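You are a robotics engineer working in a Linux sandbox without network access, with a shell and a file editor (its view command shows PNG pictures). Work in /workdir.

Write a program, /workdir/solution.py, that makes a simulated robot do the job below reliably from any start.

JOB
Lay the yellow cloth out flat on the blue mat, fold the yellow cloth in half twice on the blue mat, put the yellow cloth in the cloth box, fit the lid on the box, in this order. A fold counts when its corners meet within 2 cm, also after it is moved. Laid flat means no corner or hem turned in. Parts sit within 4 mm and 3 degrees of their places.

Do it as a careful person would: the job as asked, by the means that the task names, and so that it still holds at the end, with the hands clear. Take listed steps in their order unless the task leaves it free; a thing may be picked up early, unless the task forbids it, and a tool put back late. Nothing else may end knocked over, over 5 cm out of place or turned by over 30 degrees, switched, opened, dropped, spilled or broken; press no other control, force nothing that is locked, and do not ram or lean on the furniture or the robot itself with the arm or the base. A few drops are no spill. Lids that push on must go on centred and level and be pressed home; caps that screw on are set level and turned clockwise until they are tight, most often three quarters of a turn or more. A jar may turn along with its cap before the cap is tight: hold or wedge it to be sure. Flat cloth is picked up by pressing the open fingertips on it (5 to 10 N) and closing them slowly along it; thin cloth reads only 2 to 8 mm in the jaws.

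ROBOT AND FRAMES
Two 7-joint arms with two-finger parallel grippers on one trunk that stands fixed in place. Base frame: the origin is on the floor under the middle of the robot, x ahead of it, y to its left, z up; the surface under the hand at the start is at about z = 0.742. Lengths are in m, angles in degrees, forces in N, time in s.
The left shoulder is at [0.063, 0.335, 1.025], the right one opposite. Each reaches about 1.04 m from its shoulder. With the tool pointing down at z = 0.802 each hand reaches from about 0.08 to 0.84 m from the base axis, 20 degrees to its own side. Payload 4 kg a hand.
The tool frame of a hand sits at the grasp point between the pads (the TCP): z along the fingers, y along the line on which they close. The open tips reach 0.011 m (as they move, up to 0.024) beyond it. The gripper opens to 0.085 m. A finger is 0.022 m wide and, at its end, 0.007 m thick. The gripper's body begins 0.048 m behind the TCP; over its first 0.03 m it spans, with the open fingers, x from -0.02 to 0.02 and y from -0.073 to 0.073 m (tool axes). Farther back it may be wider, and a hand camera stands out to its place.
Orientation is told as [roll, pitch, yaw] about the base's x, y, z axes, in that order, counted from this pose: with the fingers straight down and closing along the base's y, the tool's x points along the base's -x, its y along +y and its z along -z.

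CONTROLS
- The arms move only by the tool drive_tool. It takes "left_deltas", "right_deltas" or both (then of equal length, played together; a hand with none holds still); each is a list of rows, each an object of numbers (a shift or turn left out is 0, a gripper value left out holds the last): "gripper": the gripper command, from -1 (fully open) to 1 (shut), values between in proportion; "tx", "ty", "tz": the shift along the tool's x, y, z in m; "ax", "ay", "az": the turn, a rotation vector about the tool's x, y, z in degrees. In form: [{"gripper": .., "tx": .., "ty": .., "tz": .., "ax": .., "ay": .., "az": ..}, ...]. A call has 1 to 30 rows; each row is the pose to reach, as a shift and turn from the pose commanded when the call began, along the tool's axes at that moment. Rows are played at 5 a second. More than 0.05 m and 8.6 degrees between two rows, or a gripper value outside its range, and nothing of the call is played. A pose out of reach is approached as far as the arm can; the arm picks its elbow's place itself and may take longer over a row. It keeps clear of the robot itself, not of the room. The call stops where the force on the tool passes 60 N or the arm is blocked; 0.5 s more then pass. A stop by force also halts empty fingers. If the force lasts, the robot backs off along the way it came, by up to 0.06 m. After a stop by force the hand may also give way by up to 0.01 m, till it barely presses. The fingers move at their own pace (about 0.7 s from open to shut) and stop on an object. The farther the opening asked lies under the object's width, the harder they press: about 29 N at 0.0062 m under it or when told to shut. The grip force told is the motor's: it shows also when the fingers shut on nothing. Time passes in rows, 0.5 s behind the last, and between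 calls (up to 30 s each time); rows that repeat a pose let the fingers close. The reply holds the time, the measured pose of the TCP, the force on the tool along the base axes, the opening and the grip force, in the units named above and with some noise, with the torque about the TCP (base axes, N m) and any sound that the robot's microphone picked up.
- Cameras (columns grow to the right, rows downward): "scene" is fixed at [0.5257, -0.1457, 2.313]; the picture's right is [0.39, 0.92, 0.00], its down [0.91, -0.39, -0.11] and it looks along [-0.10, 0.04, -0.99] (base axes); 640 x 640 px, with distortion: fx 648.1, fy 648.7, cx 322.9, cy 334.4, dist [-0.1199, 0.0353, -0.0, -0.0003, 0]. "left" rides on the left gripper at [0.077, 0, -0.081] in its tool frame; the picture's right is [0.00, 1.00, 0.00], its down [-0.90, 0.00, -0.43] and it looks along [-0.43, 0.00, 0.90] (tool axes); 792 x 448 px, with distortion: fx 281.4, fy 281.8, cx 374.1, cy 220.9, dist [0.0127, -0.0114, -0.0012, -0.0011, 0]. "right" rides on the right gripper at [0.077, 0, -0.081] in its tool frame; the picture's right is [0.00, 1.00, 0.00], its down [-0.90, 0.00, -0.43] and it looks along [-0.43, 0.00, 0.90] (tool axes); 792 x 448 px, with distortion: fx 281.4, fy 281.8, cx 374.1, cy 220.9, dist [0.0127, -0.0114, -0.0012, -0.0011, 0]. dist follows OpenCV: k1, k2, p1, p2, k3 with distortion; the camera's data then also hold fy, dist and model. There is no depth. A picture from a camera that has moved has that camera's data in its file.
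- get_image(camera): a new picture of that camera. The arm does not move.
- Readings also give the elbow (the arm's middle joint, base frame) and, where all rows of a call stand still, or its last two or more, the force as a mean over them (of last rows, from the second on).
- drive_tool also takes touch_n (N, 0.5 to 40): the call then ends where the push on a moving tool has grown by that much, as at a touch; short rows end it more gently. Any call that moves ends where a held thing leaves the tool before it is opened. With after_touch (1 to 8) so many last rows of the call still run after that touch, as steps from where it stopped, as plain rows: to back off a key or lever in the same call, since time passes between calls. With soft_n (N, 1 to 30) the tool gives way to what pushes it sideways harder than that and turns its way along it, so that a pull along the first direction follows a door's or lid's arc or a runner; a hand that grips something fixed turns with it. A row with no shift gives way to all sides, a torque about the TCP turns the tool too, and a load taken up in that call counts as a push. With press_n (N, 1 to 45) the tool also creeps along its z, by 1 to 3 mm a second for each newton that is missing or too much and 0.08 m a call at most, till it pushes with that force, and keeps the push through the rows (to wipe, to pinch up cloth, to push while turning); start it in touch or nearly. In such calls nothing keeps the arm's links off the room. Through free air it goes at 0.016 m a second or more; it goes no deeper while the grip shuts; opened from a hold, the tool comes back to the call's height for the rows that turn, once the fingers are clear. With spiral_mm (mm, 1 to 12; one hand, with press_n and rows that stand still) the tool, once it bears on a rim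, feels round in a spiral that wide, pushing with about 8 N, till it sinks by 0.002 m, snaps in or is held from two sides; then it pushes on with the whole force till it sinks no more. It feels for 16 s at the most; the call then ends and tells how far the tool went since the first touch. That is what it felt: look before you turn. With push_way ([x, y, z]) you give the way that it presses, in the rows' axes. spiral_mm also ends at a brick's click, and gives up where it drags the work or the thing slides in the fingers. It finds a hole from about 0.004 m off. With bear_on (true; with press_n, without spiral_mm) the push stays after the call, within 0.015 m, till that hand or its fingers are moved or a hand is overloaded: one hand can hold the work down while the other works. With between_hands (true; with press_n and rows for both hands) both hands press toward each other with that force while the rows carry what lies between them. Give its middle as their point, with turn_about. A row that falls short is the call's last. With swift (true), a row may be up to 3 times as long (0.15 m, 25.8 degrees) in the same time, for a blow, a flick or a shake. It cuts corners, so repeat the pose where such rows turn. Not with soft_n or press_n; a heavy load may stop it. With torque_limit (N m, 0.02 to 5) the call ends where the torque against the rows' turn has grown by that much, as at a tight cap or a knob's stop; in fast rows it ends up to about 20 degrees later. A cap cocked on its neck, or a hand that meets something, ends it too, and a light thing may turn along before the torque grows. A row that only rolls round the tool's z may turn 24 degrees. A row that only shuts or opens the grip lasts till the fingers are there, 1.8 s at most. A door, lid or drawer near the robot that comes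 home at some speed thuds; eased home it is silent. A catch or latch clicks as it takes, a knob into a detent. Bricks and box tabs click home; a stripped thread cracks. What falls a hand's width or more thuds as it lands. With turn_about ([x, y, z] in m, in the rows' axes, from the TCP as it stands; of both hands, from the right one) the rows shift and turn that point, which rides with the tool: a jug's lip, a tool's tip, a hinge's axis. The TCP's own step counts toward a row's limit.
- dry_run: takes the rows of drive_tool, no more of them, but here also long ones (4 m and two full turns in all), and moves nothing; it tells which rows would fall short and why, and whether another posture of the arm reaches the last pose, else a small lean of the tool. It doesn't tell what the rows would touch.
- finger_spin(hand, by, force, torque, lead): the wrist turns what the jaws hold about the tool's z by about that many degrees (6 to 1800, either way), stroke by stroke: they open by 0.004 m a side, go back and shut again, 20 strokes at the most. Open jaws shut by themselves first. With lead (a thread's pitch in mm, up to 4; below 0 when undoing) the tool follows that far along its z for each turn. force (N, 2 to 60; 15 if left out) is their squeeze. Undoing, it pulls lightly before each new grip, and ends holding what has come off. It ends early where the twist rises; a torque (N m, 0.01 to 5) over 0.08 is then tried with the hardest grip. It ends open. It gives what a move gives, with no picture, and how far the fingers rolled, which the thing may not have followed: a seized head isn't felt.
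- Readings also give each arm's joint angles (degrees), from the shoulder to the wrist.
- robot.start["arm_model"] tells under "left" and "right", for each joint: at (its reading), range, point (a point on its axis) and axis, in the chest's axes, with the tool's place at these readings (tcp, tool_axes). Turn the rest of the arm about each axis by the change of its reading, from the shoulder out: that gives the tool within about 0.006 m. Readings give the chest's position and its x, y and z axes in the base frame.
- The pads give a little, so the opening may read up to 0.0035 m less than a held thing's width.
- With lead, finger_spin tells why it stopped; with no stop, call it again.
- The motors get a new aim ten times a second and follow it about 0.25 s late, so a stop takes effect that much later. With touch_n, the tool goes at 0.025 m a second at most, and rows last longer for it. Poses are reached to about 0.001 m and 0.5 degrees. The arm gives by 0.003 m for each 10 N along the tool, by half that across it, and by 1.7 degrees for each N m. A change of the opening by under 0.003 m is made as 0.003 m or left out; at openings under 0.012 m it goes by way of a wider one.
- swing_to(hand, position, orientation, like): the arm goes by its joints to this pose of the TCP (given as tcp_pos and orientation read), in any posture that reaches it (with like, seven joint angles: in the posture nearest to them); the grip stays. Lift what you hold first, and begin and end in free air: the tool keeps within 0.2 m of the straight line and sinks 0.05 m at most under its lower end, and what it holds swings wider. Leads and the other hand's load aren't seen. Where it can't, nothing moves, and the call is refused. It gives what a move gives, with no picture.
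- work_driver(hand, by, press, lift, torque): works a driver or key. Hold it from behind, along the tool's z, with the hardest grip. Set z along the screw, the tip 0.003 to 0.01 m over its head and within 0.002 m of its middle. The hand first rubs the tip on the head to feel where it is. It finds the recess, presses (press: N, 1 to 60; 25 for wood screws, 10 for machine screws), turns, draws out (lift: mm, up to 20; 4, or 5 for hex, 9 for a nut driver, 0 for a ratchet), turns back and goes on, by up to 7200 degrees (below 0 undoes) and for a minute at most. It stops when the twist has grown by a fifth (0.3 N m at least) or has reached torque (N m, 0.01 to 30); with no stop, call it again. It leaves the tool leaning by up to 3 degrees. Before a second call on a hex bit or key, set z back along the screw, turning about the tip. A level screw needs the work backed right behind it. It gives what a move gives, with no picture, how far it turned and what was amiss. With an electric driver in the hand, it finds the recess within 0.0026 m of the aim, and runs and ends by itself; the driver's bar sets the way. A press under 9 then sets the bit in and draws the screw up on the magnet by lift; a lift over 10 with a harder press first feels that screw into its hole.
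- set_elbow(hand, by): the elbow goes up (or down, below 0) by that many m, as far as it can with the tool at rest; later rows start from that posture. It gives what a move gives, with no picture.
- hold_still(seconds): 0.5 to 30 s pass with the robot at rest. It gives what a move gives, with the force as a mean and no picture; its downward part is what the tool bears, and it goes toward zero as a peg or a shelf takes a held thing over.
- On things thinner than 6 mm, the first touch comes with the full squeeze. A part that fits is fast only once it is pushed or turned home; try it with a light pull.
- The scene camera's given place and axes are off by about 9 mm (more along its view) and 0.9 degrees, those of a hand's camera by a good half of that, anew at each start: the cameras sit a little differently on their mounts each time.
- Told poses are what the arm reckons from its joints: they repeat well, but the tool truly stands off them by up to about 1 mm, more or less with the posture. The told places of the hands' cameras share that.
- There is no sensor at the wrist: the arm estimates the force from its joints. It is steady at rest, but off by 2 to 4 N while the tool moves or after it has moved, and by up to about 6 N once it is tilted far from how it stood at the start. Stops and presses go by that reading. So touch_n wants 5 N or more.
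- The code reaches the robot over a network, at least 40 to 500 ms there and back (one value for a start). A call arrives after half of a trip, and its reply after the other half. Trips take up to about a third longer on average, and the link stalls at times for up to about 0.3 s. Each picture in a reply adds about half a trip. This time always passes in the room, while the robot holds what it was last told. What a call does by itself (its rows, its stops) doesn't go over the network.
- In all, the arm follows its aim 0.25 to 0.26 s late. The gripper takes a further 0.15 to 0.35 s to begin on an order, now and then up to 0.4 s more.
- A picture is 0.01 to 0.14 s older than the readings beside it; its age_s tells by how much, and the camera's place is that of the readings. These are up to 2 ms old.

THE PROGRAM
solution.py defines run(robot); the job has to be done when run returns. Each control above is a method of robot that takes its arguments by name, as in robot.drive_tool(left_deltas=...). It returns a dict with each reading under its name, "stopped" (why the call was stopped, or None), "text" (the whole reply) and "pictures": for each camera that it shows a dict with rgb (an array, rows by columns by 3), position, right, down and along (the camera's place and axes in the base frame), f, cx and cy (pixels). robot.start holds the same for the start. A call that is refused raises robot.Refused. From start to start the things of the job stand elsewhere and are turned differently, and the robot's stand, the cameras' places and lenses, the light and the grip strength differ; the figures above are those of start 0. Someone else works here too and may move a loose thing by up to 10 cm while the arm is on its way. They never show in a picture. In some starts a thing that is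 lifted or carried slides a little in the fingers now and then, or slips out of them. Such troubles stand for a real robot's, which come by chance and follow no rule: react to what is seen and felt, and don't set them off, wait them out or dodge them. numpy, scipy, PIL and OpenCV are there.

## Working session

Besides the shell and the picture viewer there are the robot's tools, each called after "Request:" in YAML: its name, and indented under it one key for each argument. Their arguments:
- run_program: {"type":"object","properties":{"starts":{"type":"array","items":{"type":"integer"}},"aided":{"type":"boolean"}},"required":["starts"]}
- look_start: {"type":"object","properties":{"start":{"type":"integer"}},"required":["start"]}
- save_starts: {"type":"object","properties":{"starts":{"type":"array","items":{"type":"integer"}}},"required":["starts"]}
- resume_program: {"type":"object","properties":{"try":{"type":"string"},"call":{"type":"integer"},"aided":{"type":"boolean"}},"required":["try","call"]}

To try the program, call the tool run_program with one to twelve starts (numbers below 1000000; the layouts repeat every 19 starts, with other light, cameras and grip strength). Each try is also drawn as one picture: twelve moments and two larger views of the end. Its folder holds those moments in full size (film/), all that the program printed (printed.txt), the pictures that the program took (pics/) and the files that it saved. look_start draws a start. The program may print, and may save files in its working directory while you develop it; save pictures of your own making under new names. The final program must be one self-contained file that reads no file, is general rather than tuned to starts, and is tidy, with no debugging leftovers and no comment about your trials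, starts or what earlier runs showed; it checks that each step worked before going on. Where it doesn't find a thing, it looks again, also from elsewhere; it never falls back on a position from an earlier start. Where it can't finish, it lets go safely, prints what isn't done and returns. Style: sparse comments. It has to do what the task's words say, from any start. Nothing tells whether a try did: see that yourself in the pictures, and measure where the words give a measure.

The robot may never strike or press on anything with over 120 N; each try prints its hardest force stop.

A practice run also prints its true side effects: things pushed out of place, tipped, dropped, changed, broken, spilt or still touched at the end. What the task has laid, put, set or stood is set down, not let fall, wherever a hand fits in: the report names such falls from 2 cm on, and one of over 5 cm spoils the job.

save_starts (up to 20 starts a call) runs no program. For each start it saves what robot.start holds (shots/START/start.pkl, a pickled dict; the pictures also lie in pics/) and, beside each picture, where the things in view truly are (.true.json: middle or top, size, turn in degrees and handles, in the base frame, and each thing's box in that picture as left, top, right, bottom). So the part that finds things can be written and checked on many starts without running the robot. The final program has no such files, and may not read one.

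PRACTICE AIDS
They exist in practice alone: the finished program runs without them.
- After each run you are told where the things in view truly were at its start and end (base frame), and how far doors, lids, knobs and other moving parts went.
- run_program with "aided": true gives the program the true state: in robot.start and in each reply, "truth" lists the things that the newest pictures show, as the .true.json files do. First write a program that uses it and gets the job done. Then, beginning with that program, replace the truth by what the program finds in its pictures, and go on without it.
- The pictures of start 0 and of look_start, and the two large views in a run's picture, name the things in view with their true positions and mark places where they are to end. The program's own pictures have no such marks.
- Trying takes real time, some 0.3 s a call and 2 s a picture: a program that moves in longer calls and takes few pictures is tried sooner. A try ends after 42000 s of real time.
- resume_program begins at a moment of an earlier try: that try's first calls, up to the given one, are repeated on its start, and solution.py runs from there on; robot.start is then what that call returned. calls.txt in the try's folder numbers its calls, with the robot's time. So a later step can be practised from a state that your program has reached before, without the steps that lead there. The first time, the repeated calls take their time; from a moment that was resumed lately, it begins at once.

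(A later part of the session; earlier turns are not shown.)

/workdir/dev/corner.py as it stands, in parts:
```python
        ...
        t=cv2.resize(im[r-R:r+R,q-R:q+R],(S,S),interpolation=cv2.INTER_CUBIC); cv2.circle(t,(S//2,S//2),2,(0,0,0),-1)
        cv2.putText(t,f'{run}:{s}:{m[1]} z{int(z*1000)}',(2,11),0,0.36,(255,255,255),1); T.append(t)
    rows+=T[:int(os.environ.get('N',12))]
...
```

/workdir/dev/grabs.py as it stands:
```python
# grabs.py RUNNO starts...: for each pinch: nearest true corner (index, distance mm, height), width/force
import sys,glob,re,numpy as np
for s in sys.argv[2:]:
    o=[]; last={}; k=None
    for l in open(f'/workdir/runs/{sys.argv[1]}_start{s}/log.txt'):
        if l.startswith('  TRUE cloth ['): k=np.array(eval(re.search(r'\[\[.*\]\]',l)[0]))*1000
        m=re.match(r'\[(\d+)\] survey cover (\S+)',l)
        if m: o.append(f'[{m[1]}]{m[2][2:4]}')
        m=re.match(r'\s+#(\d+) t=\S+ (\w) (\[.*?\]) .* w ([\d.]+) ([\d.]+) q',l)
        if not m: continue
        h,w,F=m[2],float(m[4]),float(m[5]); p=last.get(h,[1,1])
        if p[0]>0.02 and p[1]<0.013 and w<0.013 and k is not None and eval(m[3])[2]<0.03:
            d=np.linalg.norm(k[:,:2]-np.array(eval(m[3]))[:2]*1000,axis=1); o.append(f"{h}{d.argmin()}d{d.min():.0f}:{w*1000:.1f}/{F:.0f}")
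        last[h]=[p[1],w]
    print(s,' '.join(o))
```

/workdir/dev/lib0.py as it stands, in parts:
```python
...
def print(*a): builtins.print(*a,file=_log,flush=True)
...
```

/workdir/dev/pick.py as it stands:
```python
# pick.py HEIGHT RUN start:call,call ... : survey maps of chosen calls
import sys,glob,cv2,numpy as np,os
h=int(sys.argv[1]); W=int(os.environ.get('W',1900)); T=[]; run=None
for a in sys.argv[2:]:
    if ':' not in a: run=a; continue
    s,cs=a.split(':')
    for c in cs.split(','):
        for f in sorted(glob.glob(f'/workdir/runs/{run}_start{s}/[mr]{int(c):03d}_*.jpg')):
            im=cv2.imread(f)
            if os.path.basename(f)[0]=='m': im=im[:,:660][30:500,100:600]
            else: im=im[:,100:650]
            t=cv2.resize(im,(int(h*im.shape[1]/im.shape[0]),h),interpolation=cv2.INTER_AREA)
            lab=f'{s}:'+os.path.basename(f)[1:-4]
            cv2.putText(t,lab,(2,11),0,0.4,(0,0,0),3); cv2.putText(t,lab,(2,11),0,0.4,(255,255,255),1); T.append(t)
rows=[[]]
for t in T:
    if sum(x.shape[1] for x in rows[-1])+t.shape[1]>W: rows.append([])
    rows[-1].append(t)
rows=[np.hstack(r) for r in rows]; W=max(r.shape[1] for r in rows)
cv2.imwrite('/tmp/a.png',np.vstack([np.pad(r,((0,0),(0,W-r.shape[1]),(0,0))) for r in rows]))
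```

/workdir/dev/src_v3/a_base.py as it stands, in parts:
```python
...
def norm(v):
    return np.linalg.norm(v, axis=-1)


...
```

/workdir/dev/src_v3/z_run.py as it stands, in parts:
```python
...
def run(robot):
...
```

Request:
run_program:
  starts: [0,2,3,5,6,7,8,9,10,12,14,16]
  aided: true

```text
start 0: the program ran to its end; ended at 578 s after 300 calls; force stops 0; side effects: none; picture: runs/040_start0/film.png
truly, at the start (base frame, m): yellow cloth middle [0.453, -0.203, 0.761], its own corners [[0.423, -0.176, 0.743], [0.344, -0.227, 0.75], [0.434, -0.273, 0.743], [0.575, -0.105, 0.743]], 25% lying open; blue mat top [0.453, -0.121, 0.742], turned 178.0 degrees; cloth box top [0.396, -0.464, 0.746], turned -92.0 degrees; box lid middle [0.485, 0.258, 0.761], turned -78.0 degrees; cloth box middle [0.396, -0.464, 0.764], turned -92.0 degrees
truly, at the end (base frame, m): yellow cloth middle [0.327, -0.111, 0.751], its own corners [[0.448, -0.261, 0.743], [0.481, 0.01, 0.746], [0.254, 0.091, 0.752], [0.279, -0.144, 0.76]], 56% lying open; blue mat top [0.453, -0.121, 0.742], turned 178.0 degrees; cloth box top [0.396, -0.464, 0.746], turned -92.0 degrees; box lid middle [0.386, 0.311, 0.761], turned -92.0 degrees; cloth box middle [0.396, -0.464, 0.764], turned -92.0 degrees
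  ^^^^^^^^^^^^^^^^^^^^^^^^^^^^^^^^
RuntimeError: call limit

start 2: the program ran to its end; ended at 494 s after 300 calls; force stops 0; side effects: viewport cloth is still touched; picture: runs/040_start2/film.png
truly, at the start (base frame, m): yellow cloth middle [0.472, -0.063, 0.759], its own corners [[0.447, -0.051, 0.743], [0.395, -0.132, 0.749], [0.512, -0.124, 0.743], [0.536, 0.07, 0.743]], 26% lying open; blue mat top [0.538, -0.014, 0.742], turned 179.0 degrees; cloth box top [0.487, -0.358, 0.746], turned -91.0 degrees; box lid middle [0.523, 0.3, 0.761], turned -30.0 degrees; cloth box middle [0.487, -0.358, 0.764], turned -91.0 degrees
truly, at the end (base frame, m): yellow cloth middle [0.496, 0.038, 0.747], its own corners [[0.363, 0.167, 0.743], [0.472, -0.142, 0.744], [0.465, -0.138, 0.745], [0.363, 0.148, 0.743]], 46% lying open; blue mat top [0.538, -0.014, 0.742], turned 179.0 degrees; cloth box top [0.487, -0.358, 0.746], turned -91.0 degrees; box lid middle [0.466, 0.417, 0.761], turned -1.0 degrees; cloth box middle [0.487, -0.358, 0.764], turned -91.0 degrees
  ^^^^^^^^^^^^^^^^^^^^^^^^^^^^^^^^
RuntimeError: call limit

start 3: the program ran to its end; ended at 619 s after 300 calls; force stops 0; side effects: viewport cloth is still touched; picture: runs/040_start3/film.png
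truly, at the start (base frame, m): yellow cloth middle [0.557, -0.044, 0.762], its own corners [[0.52, -0.025, 0.743], [0.468, -0.076, 0.762], [0.552, -0.115, 0.748], [0.678, 0.067, 0.744]], 22% lying open; blue mat top [0.593, -0.047, 0.742], turned 173.0 degrees; cloth box top [0.505, -0.383, 0.746], turned -97.0 degrees; box lid middle [0.71, 0.291, 0.761], turned 74.0 degrees; cloth box middle [0.505, -0.383, 0.764], turned -97.0 degrees; short steel stub middle [0.555, 0.608, 0.758], turned -97.0 degrees; flanged steel tube middle [0.574, 0.682, 0.77], turned -97.0 degrees; flanged steel tube middle [0.635, 0.604, 0.77], turned -97.0 degrees; bronze bellows middle [0.578, 0.757, 0.777], turned -97.0 degrees; bronze bellows middle [0.654, 0.677, 0.777], turned -97.0 degrees; flanged steel tube middle [0.658, 0.752, 0.77], turned -97.0 degrees; small copper blank middle [0.736, 0.573, 0.77], turned -7.0 degrees; small copper blank middle [0.741, 0.617, 0.77], turned -7.0 degrees; large steel blank middle [0.746, 0.661, 0.777], turned -7.0 degrees; large steel blank middle [0.752, 0.704, 0.777], turned -7.0 degrees; blank holder middle [0.748, 0.661, 0.754], turned -97.0 degrees
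truly, at the end (base frame, m): yellow cloth middle [0.557, 0.016, 0.753], its own corners [[0.484, -0.181, 0.775], [0.561, 0.059, 0.743], [0.603, 0.248, 0.756], [0.526, -0.025, 0.742]], 29% lying open; blue mat top [0.593, -0.047, 0.742], turned 173.0 degrees; cloth box top [0.505, -0.383, 0.746], turned -97.0 degrees; box lid middle [0.566, 0.391, 0.761], turned 83.0 degrees; cloth box middle [0.505, -0.383, 0.764], turned -97.0 degrees; small copper blank middle [0.736, 0.573, 0.77], turned -7.0 degrees; flanged steel tube middle [0.635, 0.604, 0.77], turned -97.0 degrees; short steel stub middle [0.555, 0.608, 0.758], turned -97.0 degrees; small copper blank middle [0.741, 0.617, 0.77], turned -7.0 degrees
  ^^^^^^^^^^^^^^^^^^^^^^^^^^^^^^^^
RuntimeError: call limit

start 5: the program ran to its end; ended at 600 s after 300 calls; force stops 0; side effects: viewport cloth is still touched; picture: runs/040_start5/film.png
truly, at the start (base frame, m): yellow cloth middle [0.586, 0.03, 0.761], its own corners [[0.542, 0.056, 0.743], [0.5, -0.036, 0.754], [0.602, -0.052, 0.743], [0.661, 0.177, 0.743]], 33% lying open; blue mat top [0.526, 0.081, 0.742], turned -173.0 degrees; cloth box top [0.521, -0.266, 0.746], turned -83.0 degrees; box lid middle [0.477, 0.416, 0.761], turned -56.0 degrees; cloth box middle [0.521, -0.266, 0.764], turned -83.0 degrees
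truly, at the end (base frame, m): yellow cloth middle [0.461, 0.187, 0.754], its own corners [[0.484, 0.365, 0.742], [0.47, 0.203, 0.748], [0.551, -0.005, 0.743], [0.382, 0.191, 0.752]], 29% lying open; blue mat top [0.526, 0.081, 0.742], turned -173.0 degrees; cloth box top [0.521, -0.266, 0.746], turned -83.0 degrees; box lid middle [0.394, 0.499, 0.761], turned -83.0 degrees; cloth box middle [0.521, -0.266, 0.764], turned -83.0 degrees; small copper blank middle [0.516, 0.718, 0.77], turned 7.0 degrees; flanged steel tube middle [0.41, 0.723, 0.77], turned -83.0 degrees; small copper blank middle [0.51, 0.761, 0.77], turned 7.0 degrees
  ^^^^^^^^^^^^^^^^^^^^^^^^^^^^^^^^
RuntimeError: call limit

start 6: the program ran to its end; ended at 582 s after 300 calls; force stops 0; side effects: viewport cloth is still touched; picture: runs/040_start6/film.png
truly, at the start (base frame, m): yellow cloth middle [0.549, 0.107, 0.761], its own corners [[0.512, 0.133, 0.742], [0.448, 0.062, 0.752], [0.546, 0.023, 0.743], [0.656, 0.195, 0.743]], 29% lying open; blue mat top [0.567, 0.136, 0.742], turned -173.0 degrees; cloth box top [0.56, -0.212, 0.746], turned -83.0 degrees; box lid middle [0.563, 0.466, 0.761], turned 149.0 degrees; cloth box middle [0.56, -0.212, 0.764], turned -83.0 degrees
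truly, at the end (base frame, m): yellow cloth middle [0.403, 0.128, 0.825], its own corners [[0.422, -0.087, 0.775], [0.53, 0.163, 0.748], [0.377, 0.368, 0.848], [0.446, 0.107, 0.774]], 25% lying open; blue mat top [0.567, 0.136, 0.742], turned -173.0 degrees; cloth box top [0.56, -0.212, 0.746], turned -83.0 degrees; box lid middle [0.439, 0.556, 0.761], turned -174.0 degrees; cloth box middle [0.56, -0.212, 0.764], turned -83.0 degrees; short steel stub middle [0.378, 0.765, 0.758], turned -83.0 degrees
  ^^^^^^^^^^^^^^^^^^^^^^^^^^^^^^^^
RuntimeError: call limit

start 7: the program ran to its end; ended at 604 s after 300 calls; force stops 0; side effects: none; picture: runs/040_start7/film.png
truly, at the start (base frame, m): yellow cloth middle [0.402, -0.094, 0.76], its own corners [[0.37, -0.073, 0.743], [0.302, -0.135, 0.757], [0.418, -0.166, 0.743], [0.466, 0.047, 0.743]], 29% lying open; blue mat top [0.456, -0.074, 0.742], turned -177.0 degrees; cloth box top [0.43, -0.42, 0.746], turned -87.0 degrees; box lid middle [0.505, 0.264, 0.761], turned 142.0 degrees; cloth box middle [0.43, -0.42, 0.764], turned -87.0 degrees
truly, at the end (base frame, m): yellow cloth middle [0.424, -0.026, 0.744], its own corners [[0.302, 0.129, 0.743], [0.298, 0.124, 0.749], [0.382, -0.22, 0.744], [0.389, -0.215, 0.743]], 51% lying open; blue mat top [0.456, -0.074, 0.742], turned -177.0 degrees; cloth box top [0.43, -0.42, 0.746], turned -87.0 degrees; box lid middle [0.35, 0.352, 0.761], turned -177.0 degrees; cloth box middle [0.43, -0.42, 0.764], turned -87.0 degrees; green gauge plug middle [0.918, -0.132, 0.749], turned 3.0 degrees
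  ^^^^^^^^^^^^^^^^^^^^^^^^^^^^^^^^
RuntimeError: call limit

start 8: the program ran to its end; ended at 659 s after 300 calls; force stops 0; side effects: viewport cloth is still touched; picture: runs/040_start8/film.png
truly, at the start (base frame, m): yellow cloth middle [0.378, -0.008, 0.762], its own corners [[0.351, 0.022, 0.742], [0.291, -0.063, 0.745], [0.365, -0.087, 0.743], [0.484, 0.103, 0.743]], 26% lying open; blue mat top [0.446, 0.025, 0.742], turned -177.0 degrees; cloth box top [0.419, -0.322, 0.746], turned -87.0 degrees; box lid middle [0.429, 0.371, 0.761], turned -14.0 degrees; cloth box middle [0.419, -0.322, 0.764], turned -87.0 degrees
truly, at the end (base frame, m): yellow cloth middle [0.29, 0.022, 0.827], its own corners [[0.267, 0.005, 0.837], [0.43, -0.087, 0.744], [0.27, -0.082, 0.842], [0.236, 0.182, 0.849]], 22% lying open; blue mat top [0.446, 0.025, 0.742], turned -177.0 degrees; cloth box top [0.419, -0.322, 0.746], turned -87.0 degrees; box lid middle [0.342, 0.451, 0.761], turned 3.0 degrees; cloth box middle [0.419, -0.322, 0.764], turned -87.0 degrees
  ^^^^^^^^^^^^^^^^^^^^^^^^^^^^^^^^
RuntimeError: call limit

start 9: the program ran to its end; ended at 592 s after 300 calls; force stops 0; side effects: viewport cloth is still touched; picture: runs/040_start9/film.png
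truly, at the start (base frame, m): yellow cloth middle [0.618, 0.098, 0.761], its own corners [[0.58, 0.123, 0.743], [0.517, 0.055, 0.752], [0.611, 0.02, 0.743], [0.758, 0.184, 0.743]], 25% lying open; blue mat top [0.644, 0.049, 0.742], turned -175.0 degrees; cloth box top [0.627, -0.298, 0.746], turned -85.0 degrees; box lid middle [0.669, 0.429, 0.761], turned -168.0 degrees; cloth box middle [0.627, -0.298, 0.764], turned -85.0 degrees
truly, at the end (base frame, m): yellow cloth middle [0.453, 0.083, 0.753], its own corners [[0.502, -0.094, 0.75], [0.566, 0.114, 0.743], [0.418, 0.279, 0.743], [0.467, 0.06, 0.745]], 29% lying open; blue mat top [0.644, 0.049, 0.742], turned -175.0 degrees; cloth box top [0.627, -0.298, 0.746], turned -85.0 degrees; box lid middle [0.528, 0.471, 0.761], turned -176.0 degrees; cloth box middle [0.627, -0.298, 0.764], turned -85.0 degrees
  ^^^^^^^^^^^^^^^^^^^^^^^^^^^^^^^^
RuntimeError: call limit

start 10: the program ran to its end; ended at 17 s after 14 calls; force stops 0; side effects: none; picture: runs/040_start10/film.png
truly, at the start (base frame, m): yellow cloth middle [0.454, 0.008, 0.759], its own corners [[0.424, 0.048, 0.742], [0.358, -0.033, 0.751], [0.498, -0.059, 0.747], [0.517, 0.138, 0.746]], 31% lying open; blue mat top [0.461, -0.048, 0.742], turned -176.0 degrees; cloth box top [0.436, -0.394, 0.746], turned -86.0 degrees; box lid middle [0.404, 0.31, 0.761], turned -125.0 degrees; cloth box middle [0.436, -0.394, 0.764], turned -86.0 degrees
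truly, at the end (base frame, m): yellow cloth middle [0.454, 0.008, 0.759], its own corners [[0.424, 0.048, 0.742], [0.358, -0.033, 0.751], [0.498, -0.059, 0.747], [0.517, 0.138, 0.746]], 31% lying open; blue mat top [0.461, -0.048, 0.742], turned -176.0 degrees; cloth box top [0.436, -0.394, 0.746], turned -86.0 degrees; box lid middle [0.404, 0.31, 0.761], turned -125.0 degrees; cloth box middle [0.436, -0.394, 0.764], turned -86.0 degrees; flanged steel tube middle [0.384, 0.6, 0.77], turned -86.0 degrees; short steel stub middle [0.304, 0.59, 0.758], turned -86.0 degrees; small copper blank middle [0.488, 0.588, 0.77], turned 4.0 degrees; flanged steel tube middle [0.309, 0.665, 0.77], turned -86.0 degrees; small copper blank middle [0.486, 0.632, 0.77], turned 4.0 degrees; bronze bellows middle [0.389, 0.675, 0.777], turned -86.0 degrees; large steel blank middle [0.483, 0.676, 0.777], turned 4.0 degrees
Not done: laying the cloth flat, the first fold, the second fold, putting the cloth in the box, fitting the lid (row 1 steps farther than a row can; nothing moved).

start 12: the program ran to its end; ended at 604 s after 300 calls; force stops 0; side effects: viewport cloth is still touched; picture: runs/040_start12/film.png
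truly, at the start (base frame, m): yellow cloth middle [0.636, 0.013, 0.762], its own corners [[0.592, 0.039, 0.743], [0.527, -0.019, 0.751], [0.628, -0.054, 0.743], [0.736, 0.151, 0.743]], 27% lying open; blue mat top [0.575, 0.044, 0.742], turned 178.0 degrees; cloth box top [0.514, -0.298, 0.746], turned -92.0 degrees; box lid middle [0.633, 0.344, 0.761], turned 72.0 degrees; cloth box middle [0.514, -0.298, 0.764], turned -92.0 degrees
truly, at the end (base frame, m): yellow cloth middle [0.534, 0.091, 0.746], its own corners [[0.389, 0.28, 0.743], [0.366, -0.071, 0.749], [0.677, -0.097, 0.743], [0.704, 0.254, 0.743]], 90% lying open; blue mat top [0.575, 0.044, 0.742], turned 178.0 degrees; cloth box top [0.514, -0.298, 0.746], turned -92.0 degrees; box lid middle [0.513, 0.473, 0.761], turned 87.0 degrees; cloth box middle [0.514, -0.298, 0.764], turned -92.0 degrees; small copper blank middle [0.67, 0.674, 0.77], turned -2.0 degrees; flanged steel tube middle [0.567, 0.696, 0.77], turned -92.0 degrees; short steel stub middle [0.487, 0.694, 0.758], turned -92.0 degrees
  ^^^^^^^^^^^^^^^^^^^^^^^^^^^^^^^^
RuntimeError: call limit

start 14: the program ran to its end; ended at 579 s after 300 calls; force stops 0; side effects: none; picture: runs/040_start14/film.png
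truly, at the start (base frame, m): yellow cloth middle [0.558, -0.072, 0.765], its own corners [[0.532, -0.048, 0.742], [0.47, -0.13, 0.751], [0.571, -0.126, 0.759], [0.689, 0.025, 0.745]], 22% lying open; blue mat top [0.543, -0.043, 0.742], turned -179.0 degrees; cloth box top [0.504, -0.388, 0.746], turned -89.0 degrees; box lid middle [0.577, 0.323, 0.761], turned -31.0 degrees; cloth box middle [0.504, -0.388, 0.764], turned -89.0 degrees
truly, at the end (base frame, m): yellow cloth middle [0.517, -0.044, 0.746], its own corners [[0.415, -0.015, 0.743], [0.421, 0.015, 0.743], [0.404, 0.015, 0.747], [0.404, 0.01, 0.746]], 27% lying open; blue mat top [0.543, -0.043, 0.742], turned -179.0 degrees; cloth box top [0.504, -0.388, 0.746], turned -89.0 degrees; box lid middle [0.453, 0.386, 0.761], turned 2.0 degrees; cloth box middle [0.504, -0.388, 0.764], turned -89.0 degrees
  ^^^^^^^^^^^^^^^^^^^^^^^^^^^^^^^^
RuntimeError: call limit

start 16: the program ran to its end; ended at 487 s after 300 calls; force stops 0; side effects: none; picture: runs/040_start16/film.png
truly, at the start (base frame, m): yellow cloth middle [0.583, 0.064, 0.76], its own corners [[0.541, 0.092, 0.743], [0.497, -0.011, 0.768], [0.575, -0.011, 0.743], [0.711, 0.192, 0.743]], 31% lying open; blue mat top [0.609, 0.085, 0.742], turned -177.0 degrees; cloth box top [0.582, -0.261, 0.746], turned -87.0 degrees; box lid middle [0.606, 0.395, 0.761], turned 53.0 degrees; cloth box middle [0.582, -0.261, 0.764], turned -87.0 degrees
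truly, at the end (base frame, m): yellow cloth middle [0.482, 0.12, 0.744], its own corners [[0.628, 0.305, 0.743], [0.649, -0.043, 0.743], [0.397, -0.062, 0.744], [0.38, 0.289, 0.743]], 74% lying open; blue mat top [0.609, 0.085, 0.742], turned -177.0 degrees; cloth box top [0.582, -0.261, 0.746], turned -87.0 degrees; box lid middle [0.505, 0.51, 0.761], turned 93.0 degrees; cloth box middle [0.582, -0.261, 0.764], turned -87.0 degrees
  ^^^^^^^^^^^^^^^^^^^^^^^^^^^^^^^^
RuntimeError: call limit
```

```bash
cd /workdir; cat dev/seq.py | head -30; python3 dev/seq.py 040 | cut -c1-700; tail -12 runs/040_start10/log.txt | cut -c1-200
```

```text
# seq.py RUNNO: one line per try: steps, cover/misfit after each, troubles
import sys,glob,re
for r in sys.argv[1:]:
  for f in sorted(glob.glob(f'/workdir/runs/{r}*/log.txt'),key=lambda f:int(re.search(r'start(\d+)',f)[1])):
    if '_' in r and not f.endswith(r+'/log.txt'): continue
    o=[]; n=0
    for l in open(f):
        m=re.match(r'\s+#(\d+)',l)
        if m: n=int(m[1]); continue
        m=re.match(r'\[(\d+)\] (survey1?|boxed) cover (\S+) rect (\S+)x(\S+) yaw (\S+) misfit (\S+)',l)
        if m and m[2]!='survey1': o.append(f"[{m[1]}]{float(m[3])*100:.0f}/{float(m[7])*1000:.0f}")
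        elif l.startswith('STEP'): o.append(l[5:].strip().replace(' ','').replace('thefirstfold','F1').replace('thesecondfold','F2').replace('puttingtheclothinthebox','STOW').replace('stretch','str'))
        elif l.startswith('TROUBLE'): o.append(f'!{n}:'+l[8:].strip().replace('the ','')[:24].replace(' ','_'))
        elif l.startswith('MISS'): o.append('miss')
        elif l.startswith('gap'): o.append('g%d'%(1000*float(l.split()[1])))
        elif l.startswith('END'): o.append(l.strip())
    print(f.split('/')[-2].replace('_start',':'),' '.join(o))
040:0 [38]23/58 open miss g347 g326 [101]30/79 open g297 g289 [159]34/149 open g296 [200]24/57 open g232 g247 [256]43/64 open g258 [297]55/45 open
040:2 [38]25/44 open miss g309 g296 [98]67/11 draw [107]101/6 F1 ENDS [[0.165, 0.163], [0.159, 0.164]] [126]51/6 F2 ENDS [[0.169, 0.168], [0.173, 0.174]] !137:uneven ENDS [[0.163, 0.159], [0.173, 0.174]] !159:uneven ENDS [[0.165, 0.163], [0.171, 0.174]] !181:uneven ENDS [[0.157, 0.152], [0.167, 0.171]] !203:uneven [214]46/17 edge-158 g326 [236]72/7 draw [245]101/6 F1 ENDS [[0.165, 0.165], [0.162, 0.163]] [264]51/9 F2 ENDS [[0.165, 0.168], [0.173, 0.168]] !275:uneven ENDS [[0.171, 0.172], [0.162, 0.162]] !297:uneven
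040:3 [38]22/75 open g308 g324 [92]35/145 open g326 g305 [146]40/79 open g241 g308 [200]29/98 open g353 [239]28/46 open g251 [280]52/102 open
040:5 [38]31/64 open g233 [79]42/100 open g258 g387 [137]28/54 open g326 [179]24/45 open g272 g322 [235]44/75 open g184 g412 [289]30/60 open
040:6 [38]27/44 open g285 [77]51/56 open g346 [118]46/125 edge-61 g301 [138]59/31 edge-5 g305 [158]70/13 draw [167]100/7 F1 ENDS [[0.167, 0.161], [0.156, 0.16]] [186]51/8 F2 ENDS [[0.169, 0.166], [0.176, 0.176]] !196:uneven ENDS [[0.156, 0.153], [0.165, 0.168]] !218:uneven ENDS [[0.153, 0.163], [0.169, 0.165]] !240:uneven ENDS [[0.153, 0.169], [0.154, 0.149]] [274]27/16 open g369
040:7 [38]27/63 open g321 [79]36/90 open g250 g310 [135]53/69 edge26 g307 [155]65/39 edge1 g297 [175]74/23 open g323 [216]51/86 edge-35 g301 [236]67/13 draw [245]98/33 edge89 g307 [268]69/10 draw [277]101/7 F1 ENDS [[0.164, 0.163], [0.16, 0.161]] [296]52/6 F2
040:8 [38]25/56 open miss miss g307 g318 [108]27/55 open miss g206 [154]23/79 open g229 g312 [212]41/127 open g267 g378 [271]32/102 open g215
040:9 [38]23/89 open g302 [77]25/33 open g231 g399 [132]36/97 open g241 g371 [186]31/77 open g272 g321 [240]29/71 open g233 g312 [294]28/74 open
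040:10 END 0
040:12 [38]28/67 open g321 [77]61/70 edge-20 g307 [97]70/10 draw [106]100/4 F1 ENDS [[0.165, 0.158], [0.156, 0.16]] [125]51/7 F2 ENDS [[0.167, 0.164], [0.174, 0.174]] !135:uneven ENDS [[0.179, 0.176], [0.163, 0.159]] !157:uneven ENDS [[0.163, 0.172], [0.161, 0.163]] [191]31/44 open g324 g356 [245]43/31 open g305 [280]67/26 draw [289]98/7 F1
040:14 [38]21/80 open g215 g340 [92]35/118 open g179 [131]23/59 open g224 g312 [184]70/37 draw [193]98/9 F1 ENDS [[0.162, 0.159], [0.155, 0.158]] [212]51/8 F2 ENDS [[0.168, 0.172], [0.168, 0.166]] !223:uneven ENDS [[0.172, 0.161], [0.17, 0.166]] !245:uneven ENDS [[0.165, 0.166], [0.158, 0.158]] !268:uneven ENDS [[0.158, 0.157], [0.161, 0.157]]
040:16 [38]30/85 open g297 [77]61/65 edge-18 g306 [97]71/17 draw [106]101/6 F1 ENDS [[0.163, 0.154], [0.161, 0.161]] [125]51/14 edge-152 g307 [145]70/21 edge-8 g307 [165]73/6 draw [174]101/6 F1 ENDS [[0.165, 0.162], [0.157, 0.161]] [193]51/9 F2 ENDS [[0.167, 0.166], [0.176, 0.17]] !203:uneven ENDS [[0.154, 0.154], [0.156, 0.159]] !225:uneven ENDS [[0.144, 0.143], [0.12, 0.148]] !247:uneven ENDS [[0.144, 0.14], [0.12, 0.164]] !269:uneven [280]44/29 edge-152 g332 [300]74/9 edge-0
mat [0.4618, -0.0506, 0.742] 3.4194 {'name': 'blue mat', 'top': [0.461, -0.048, 0.742], 'size': [0.487, 1.02], 'yaw': -176.0}
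    #7 t=8.4 l [-0.0571, 0.3698, 0.2975] err 0.0004 yaw 27 F [0.5, -0.5, -0.4] w 0.0851 0.0 q [-40, 11, -51, 95, 8, 83, 138] 
    #8 t=9.2 l [-0.0573, 0.3701, 0.2973] err 0.0002 yaw 27 F [0.5, -0.4, -0.7] w 0.0851 0.1 q [-40, 11, -51, 95, 8, 83, 138] 
    #9 t=10.7 r [-0.1019, -0.2569, 0.2985] err 0.0014 yaw -33 F [1.1, 0.9, -1.1] w 0.0851 0.0 q [-42, 10, -53, 96, 7, 83, 138] 
    #10 t=12.2 r [-0.1011, -0.2575, 0.2972] err 0.0005 yaw -33 F [0.2, 1.1, -0.4] w 0.0851 0.0 q [-42, 10, -52, 96, 8, 83, 138] 
    #11 t=13.4 l [-0.0573, 0.37, 0.2973] err 0.0002 yaw 27 F [0.4, -0.5, -0.9] w 0.0851 0.1 q [-40, 11, -51, 95, 8, 83, 138] 
    #11 t=13.4 r [-0.1011, -0.2575, 0.2974] err 0.0003 yaw -33 F [0.2, 0.9, -0.5] w 0.0851 0.0 q [-42, 10, -52, 96, 8, 83, 138] 
    #12 t=14.6 l [-0.1004, 0.4294, 0.3002] err 0.0008 yaw 14 F [0.8, -0.7, -0.6] w 0.0851 0.1 q [-54, 12, -56, 96, 9, 90, 159] 
    #13 t=17.0 r [-0.0993, -0.4289, 0.2997] err 0.0012 yaw -38 F [0.3, 0.2, -0.5] w 0.0851 0.0 q [-61, 11, -43, 93, 7, 78, 163] 
END 0
  TRUE box lid [-0.0362, 0.3634, 0.019] yaw -38.4 tilt 0
  TRUE cloth box [-0.0462, -0.3412, 0.022] yaw 0.6 tilt 0
```

```bash
cd /workdir && python3 dev/grabs.py 040 0 3 5 7 8 9 14 | sed -E 's#/[0-9]+##g' | cut -c1-420; python3 - <<'EOF'
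import glob,re,subprocess
args=[]
for s in (0,3,5,9):
    fs=sorted(glob.glob(f'/workdir/runs/040_start{s}/m*_survey*.jpg'))[1:10]
    args.append(f'{s}:'+','.join(str(int(re.search(r'm(\d+)_',f)[1])) for f in fs))
subprocess.run(['python3','dev/pick.py','197','040']+args)
EOF
```

```text
0 [38]23 l3d50:0.0 l3d45:1.9 r1d54:1.9 r0d53:1.9 [101]29 l0d52:2.4 r2d93:4.1 r1d41:1.9 [159]34 l2d29:1.9 r1d80:3.2 [200]24 l0d53:2.7 r3d49:2.4 r1d53:1.9 [256]43 l2d47:1.9 r3d49:1.9 [297]54
3 [38]21 l3d51:2.3 r0d66:1.7 r2d100:2.3 [92]34 l0d53:1.7 r1d96:2.3 r3d43:2.3 [146]39 l1d51:2.3 r0d101:2.3 r3d38:2.6 [200]28 l2d53:5.6 r1d104:2.3 [239]28 l0d59:3.6 r1d29:1.7 [280]52 l2d42:1.7
5 [38]30 l3d52:2.1 r0d38:2.4 [79]41 l3d10:2.4 r0d82:6.3 r1d40:1.5 [137]28 l2d54:2.1 r0d72:3.3 [179]24 l2d50:2.1 r3d107:2.7 r3d51:2.1 [235]43 l0d52:2.1 r3d30:2.1 r2d52:2.1 [289]30 l0d44:2.7
7 [38]27 l3d52:2.0 r0d69:2.9 [79]35 l1d53:2.0 r0d48:2.0 r0d52:2.0 [135]53 l1d43:2.0 r3d52:1.6 [155]65 l1d42:2.0 r0d52:2.0 [175]73 l2d51:2.0 r1d68:2.0 [216]51 l1d54:2.3 r0d50:2.0 [236]66 l2d27:0.0 r3d25:0.0 [245]97 l1d52:2.0 r2d55:2.0 [268]69 l0d25:0.0 r3d28:0.0 [277]00 l1d177:2.0 r2d177:2.0 [296]51
8 [38]24 l3d50:0.0 l3d45:0.0 r0d44:2.4 r1d63:2.4 [108]26 l2d53:0.0 l2d68:2.8 r0d29:2.1 [154]23 l1d51:1.8 r2d84:3.5 r3d55:7.7 [212]40 l1d54:2.1 r0d65:2.4 r3d35:2.8 [271]31 l3d54:2.8 r2d53:2.8
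9 [38]23 l3d54:2.4 r1d45:2.4 [77]24 l1d55:2.7 r2d20:2.7 r3d57:2.0 [132]36 l0d54:1.7 r3d74:2.4 r2d66:2.0 [186]31 l2d70:1.7 r0d49:2.0 r0d38:2.7 [240]28 l2d56:3.1 r3d90:3.1 r0d43:2.7 [294]27
14 [38]21 l3d49:2.3 r0d50:2.8 r1d22:1.6 [92]35 l1d56:3.2 r2d7:2.8 [131]22 l3d37:1.6 r2d16:2.1 r0d53:2.1 [184]69 l2d25:0.0 r1d29:0.0 [193]98 l3d175:2.1 r0d175:2.1 [212]50 l1d222:2.1 r1d175:1.6 l1d227:2.3 r1d173:2.1 l1d223:3.2 r1d172:2.3 l1d226:7.1 r1d174:3.2
```

View /tmp/a.png

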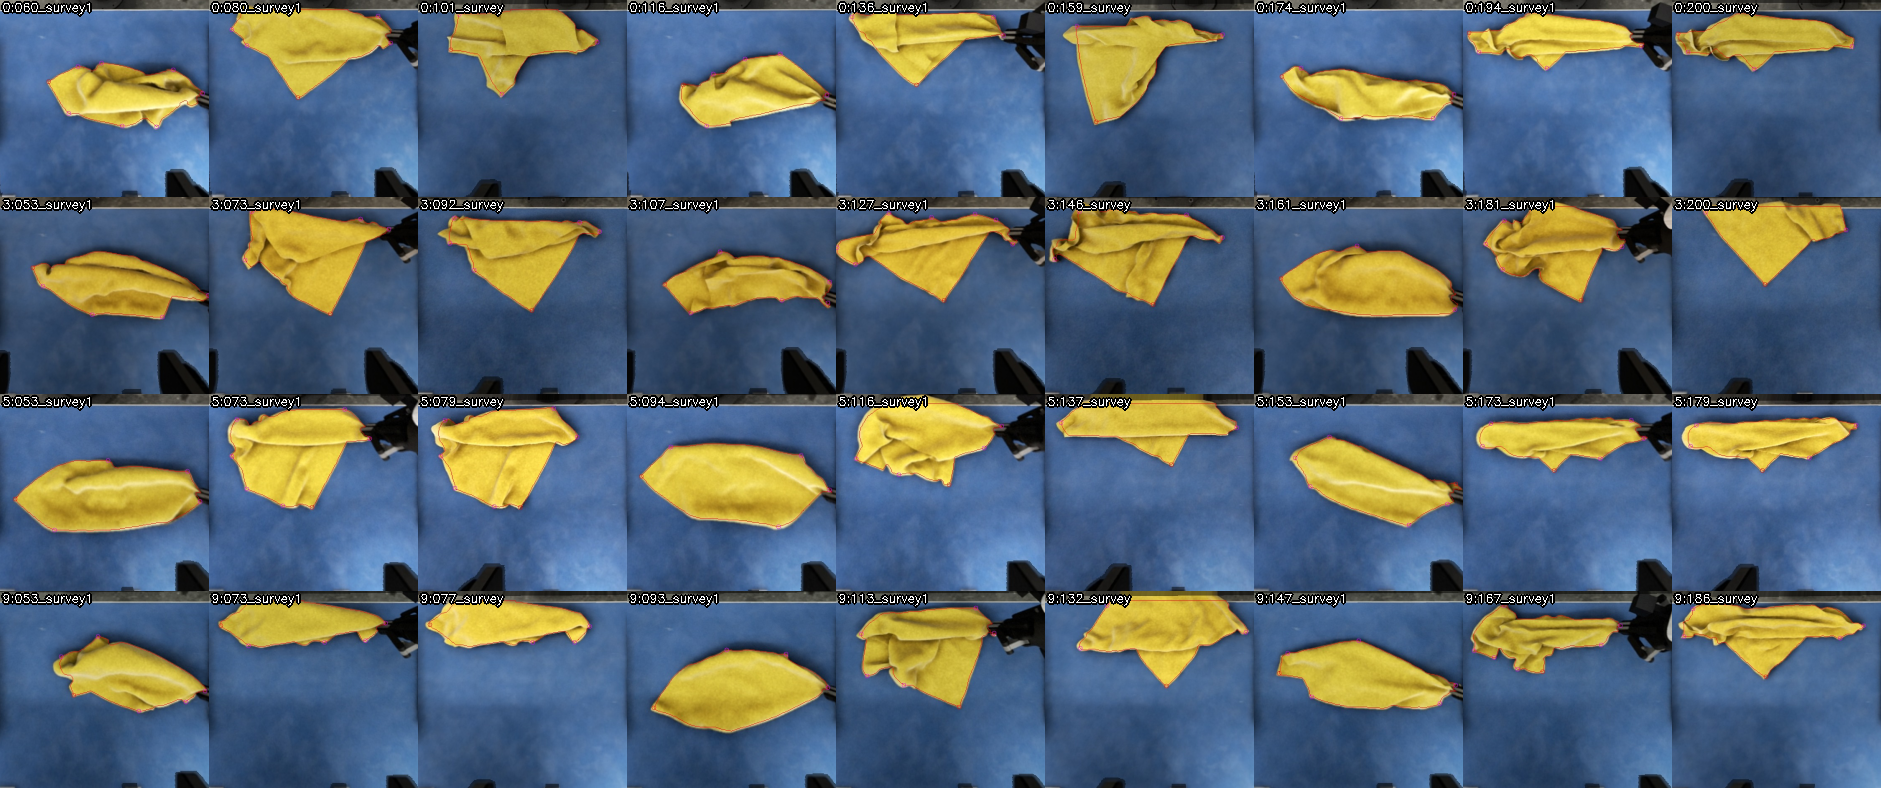

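```bash
cd /workdir && for s in 0 3; do grep -E "^-- [0-9]+ taut" runs/040_start$s/log.txt | sed 's/gaps.*//' | head -7; done; python3 - <<'EOF'
import glob,cv2,numpy as np,os
rows=[]
for s in (0,3):
    T=[]
    for f in sorted(glob.glob(f'/workdir/runs/040_start{s}/r*taut*.jpg'))[:7]:
        t=cv2.imread(f)[0:360,240:510].copy(); cv2.putText(t,f'{s}:'+os.path.basename(f)[1:-4],(2,11),0,0.4,(255,255,255),1); T.append(t)
    rows.append(np.hstack(T))
cv2.imwrite('/tmp/a.png',np.vstack(rows))
EOF
```

```text
-- 70 taut (42 20 116) (42 -163 339) (91 84 223) (85 240 257) top 383 
-- 90 taut (67 -145 340) (40 -6 113) (90 15 357) (90 172 268) top 389 
-- 126 taut (68 229 362) (40 7 190) (27 -58 313) (24 -10 151) top 395 
-- 146 taut (70 228 363) (52 -78 367) (48 -62 81) (73 -120 339) top 385 
-- 184 taut (37 -163 264) (66 -83 295) (85 231 331) (111 -17 248) top 393 
-- 225 taut (80 192 341) (71 108 95) (11 -65 207) (87 -37 378) top 405 
-- 245 taut (86 197 343) (70 -112 338) (59 -59 90) (63 111 179) top 393 
-- 63 taut (38 78 93) (76 -150 200) (69 2 273) (62 220 343) top 401 
-- 83 taut (50 58 100) (100 -139 278) (74 -24 312) (63 231 347) top 401 
-- 117 taut (90 231 350) (58 52 133) (99 -168 283) (46 -53 219) top 391 
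-- 137 taut (90 221 353) (59 61 131) (80 -148 219) (31 -98 261) top 389 
-- 171 taut (76 -42 247) (69 183 344) (91 76 146) (43 -132 209) top 393 
-- 191 taut (10 -51 210) (69 220 347) (116 48 180) (65 -101 318) top 397 
-- 225 taut (53 -227 270) (63 -83 265) (55 251 360) (83 -29 244) top 389 
```

View /tmp/a.png

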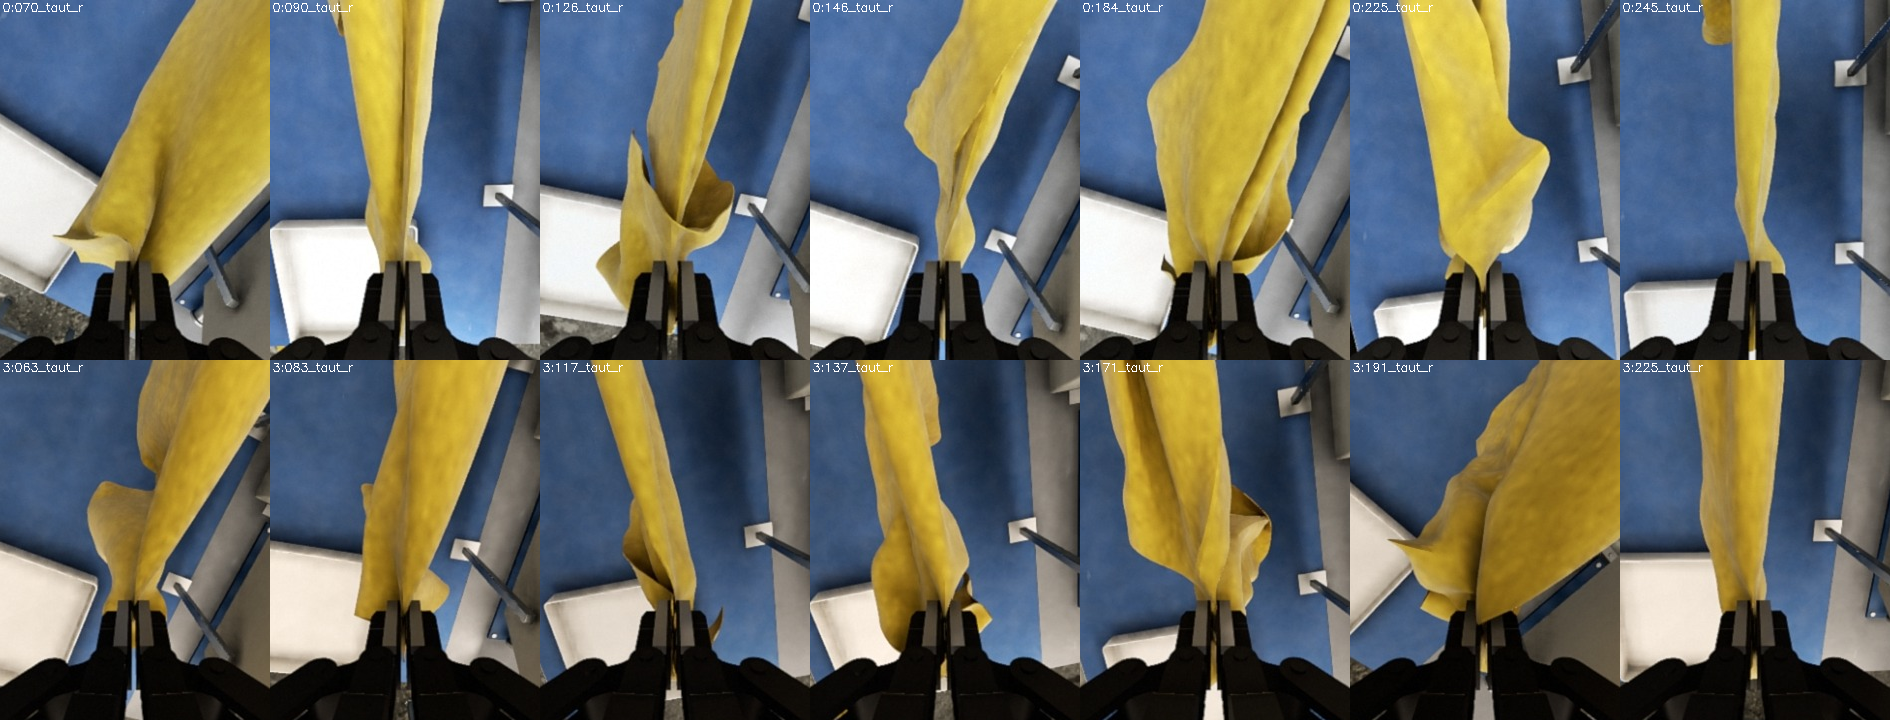

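View /workdir/runs/040_start3/film.png

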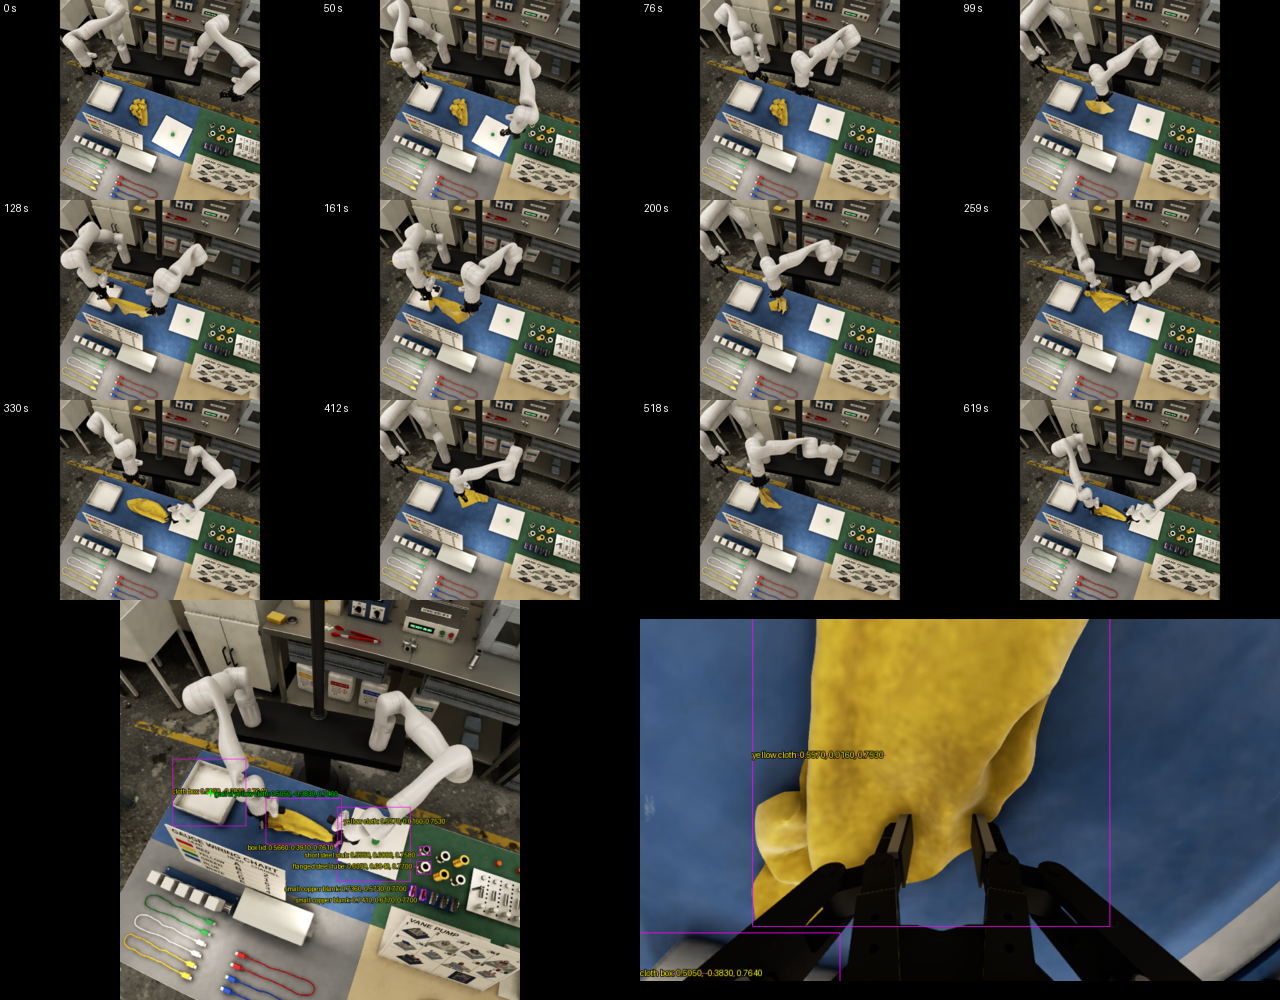

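```bash
cd /workdir && cat > dev/picks.py <<'EOF'
# picks.py RUN starts: after each survey1: corners (true index, score, distance from held) and the pick
import sys,re,numpy as np
for s in sys.argv[2:]:
    L=open(f'/workdir/runs/{sys.argv[1]}_start{s}/log.txt').read().split('\n'); left=None
    for i,l in enumerate(L):
        m=re.match(r'\s+#(\d+) t=\S+ l (\[.*?\]) .* yaw (\S+)',l)
        if m: left=np.array(eval(m[2]))[:2]
        m=re.match(r'\[(\d+)\] survey1 .* corners (.*)',l)
        if not m or left[0]>-0.1: continue
        k=np.array(eval(re.search(r'\[\[.*\]\]',L[i+1])[0]))[:,:2]
        f=lambda p:'%dd%d'%(np.linalg.norm(k-p,axis=1).argmin(),1000*np.linalg.norm(k-p,axis=1).min())
        pick=re.match(r'pick (\[.*?\])',L[i+2])
        print(s,m[1],'L',f(left),'|',' '.join(('*' if pick and np.linalg.norm(np.array(eval(pick[1]))-c[0])<0.003 else '')+'%s(%d,%d,%d)s%d,r%d'%(f(c[0]),c[0][0]*1000,c[0][1]*1000,c[1],c[2]*100,1000*np.linalg.norm(c[0]-left)) for c in eval(m[2]) if c[2]>0.62))
EOF
python3 dev/picks.py 040 0 3 5 9 8 | cut -c1-170
```

```text
0 80 L 3d22 | *0d4(-38,12,169)s86,r249 1d3(-200,-146,99)s81,r361
0 136 L 0d36 | *3d3(-68,-8,-174)s79,r229 2d108(-229,-162,68)s71,r354
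0 194 L 2d49 | 0d3(-192,-186,59)s76,r378 3d5(-107,0,-179)s72,r207
0 235 L 0d42 | *1d6(39,124,-147)s75,r224
0 291 L 2d36 | 1d3(19,130,-141)s90,r205 0d15(9,-150,138)s74,r373
3 73 L 3d19 | 0d2(9,90,-160)s87,r220 *1d134(-236,-98,46)s78,r299 1d22(-120,-114,116)s63,r317
3 127 L 0d32 | 1d2(-23,58,-166)s89,r216 *3d79(-231,-74,10)s73,r282 2d9(-150,-198,81)s69,r403
3 181 L 1d15 | 2d2(-23,82,-155)s93,r180 *3d10(-158,-146,95)s69,r311
3 235 L 2d23 | 0d1(-204,-220,88)s86,r440
3 276 L 0d14 | 2d12(70,-38,166)s68,r325
5 73 L 3d18 | 2d14(1,46,-155)s68,r217
5 116 L 3d8 | 2d1(-53,70,-152)s87,r165 *1d70(-115,-152,115)s84,r331
5 173 L 2d36 | 1d2(-88,18,-175)s89,r211
5 214 L 2d35 | *3d0(17,28,-172)s89,r250 0d11(-148,-192,114)s83,r371 2d54(-210,206,-65)s66,r38 2d3(-158,198,-125)s64,r31
5 270 L 0d25 | *2d2(9,-92,150)s70,r297 0d60(-224,138,-35)s68,r41
9 73 L 3d40 | 1d5(-188,-172,96)s82,r365
9 113 L 1d24 | 0d1(7,94,-157)s91,r200 *3d2(-68,-126,156)s80,r306
9 167 L 0d29 | 3d3(-77,-10,-144)s78,r203 *2d55(-128,-174,125)s75,r342
9 221 L 2d51 | *0d28(-196,-132,73)s69,r311 1d5(-41,36,174)s67,r201 0d81(-115,-100,148)s66,r287
9 275 L 2d41 | *0d11(-146,-148,107)s78,r308
8 87 L 3d12 | 2d4(-98,128,-166)s88,r109 *1d8(-204,-154,82)s72,r351 0d3(-118,-62,160)s70,r267
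8 150 L 2d16 | 1d4(-66,40,162)s88,r158 0d10(-163,-98,98)s65,r245
8 190 L 1d30 | 1d3(-212,172,-53)s77,r31 *3d80(-206,-152,79)s76,r311 3d2(-130,-126,130)s72,r289
8 249 L 1d41 | *3d1(-122,-116,151)s74,r299
```

```bash
cd /workdir && cat > dev/f2.py <<'EOF'
# f2.py RUN starts: the first tries of each second fold
import sys,glob,cv2,numpy as np,os,re
T=[]
for s in sys.argv[2:]:
    d=f'/workdir/runs/{sys.argv[1]}_start{s}'; n=-99; o=[]
    for l in open(d+'/log.txt'):
        if l.startswith('STEP'): n=0 if 'second' in l else -99
        m=re.match(r'-- (\d+) (bare|pinch) (.*) top',l)
        if l.startswith('GRIP'): g=l[7:].strip()
        if m and n>=0:
            k=np.array([list(map(int,x.split())) for x in re.findall(r'\((.*?)\)',m[3])])
            if m[2]=='bare': k0=k; n+=1
            elif n<=int(os.environ.get('N',2)): print(s,m[1],n,' '.join('(%d %d %d)%+d'%(*a,b[1]-a[1]) for a,b in zip(k0,k)),g)
            if n==1:
                t=cv2.resize(cv2.imread(glob.glob(d+f'/r{int(m[1]):03d}_*')[0])[150:320,270:480],None,fx=1.45,fy=1.45,interpolation=cv2.INTER_CUBIC); cv2.putText(t,f'{s}:{m[1]}',(2,11),0,0.4,(255,255,255),1); T.append(t)
T=T[:len(T)//2*2][:12]
cv2.imwrite('/tmp/a.png',np.vstack([np.hstack(T[0::2]),np.hstack(T[1::2])]))
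EOF
python3 dev/f2.py 040 2 6 12 14 16
```

```text
2 138 1 (-105 241 1)-4 (-107 -118 1)+6 (-113 -117 1)+19 (-113 240 1)-21 l:1.6/29 r:2.1/33
2 160 2 (-97 236 1)-1 (-104 -114 2)+0 (-115 -101 1)+3 (-110 217 1)+2 l:2.1/33 r:2.1/33
2 276 1 (-98 246 1)-7 (-105 -114 2)+9 (-110 -115 4)+18 (-105 238 1)-17 l:2.3/33 r:2.1/33
2 298 2 (-95 239 1)-8 (-101 -106 2)+9 (-109 -99 2)+9 (-103 220 1)-7 l:2.3/33 r:2.3/28
6 197 1 (-86 -116 1)+3 (-96 -112 1)+17 (-98 244 3)-19 (-87 241 1)-1 l:1.6/30 r:2.0/30
6 219 2 (-80 -113 1)+6 (-88 -99 1)+8 (-95 223 1)-1 (-78 238 1)-2 l:2.4/27 r:2.0/30
12 136 1 (-89 -116 1)+1 (-97 -116 1)+22 (-101 242 3)-24 (-89 241 1)-2 l:1.5/30 r:1.5/31
12 158 2 (-84 -114 1)+14 (-99 -92 1)+10 (-92 230 3)-19 (-81 240 1)-16 l:3.1/9 r:2.8/31
14 224 1 (-115 -116 2)+15 (-105 -114 1)+4 (-110 240 5)-12 (-119 237 1)-20 l:2.1/42 r:1.6/41
14 246 2 (-117 -102 2)+5 (-103 -110 1)+0 (-110 230 7)+0 (-118 218 1)+1 l:2.3/45 r:2.1/32
16 204 1 (-89 247 1)-2 (-97 -111 1)+4 (-103 -113 2)+17 (-99 242 1)-18 l:2.0/27 r:2.0/27
16 226 2 (-79 246 1)-1 (-94 -107 1)+1 (-104 -101 3)+11 (-96 226 1)-2 l:2.4/26 r:2.0/26
```

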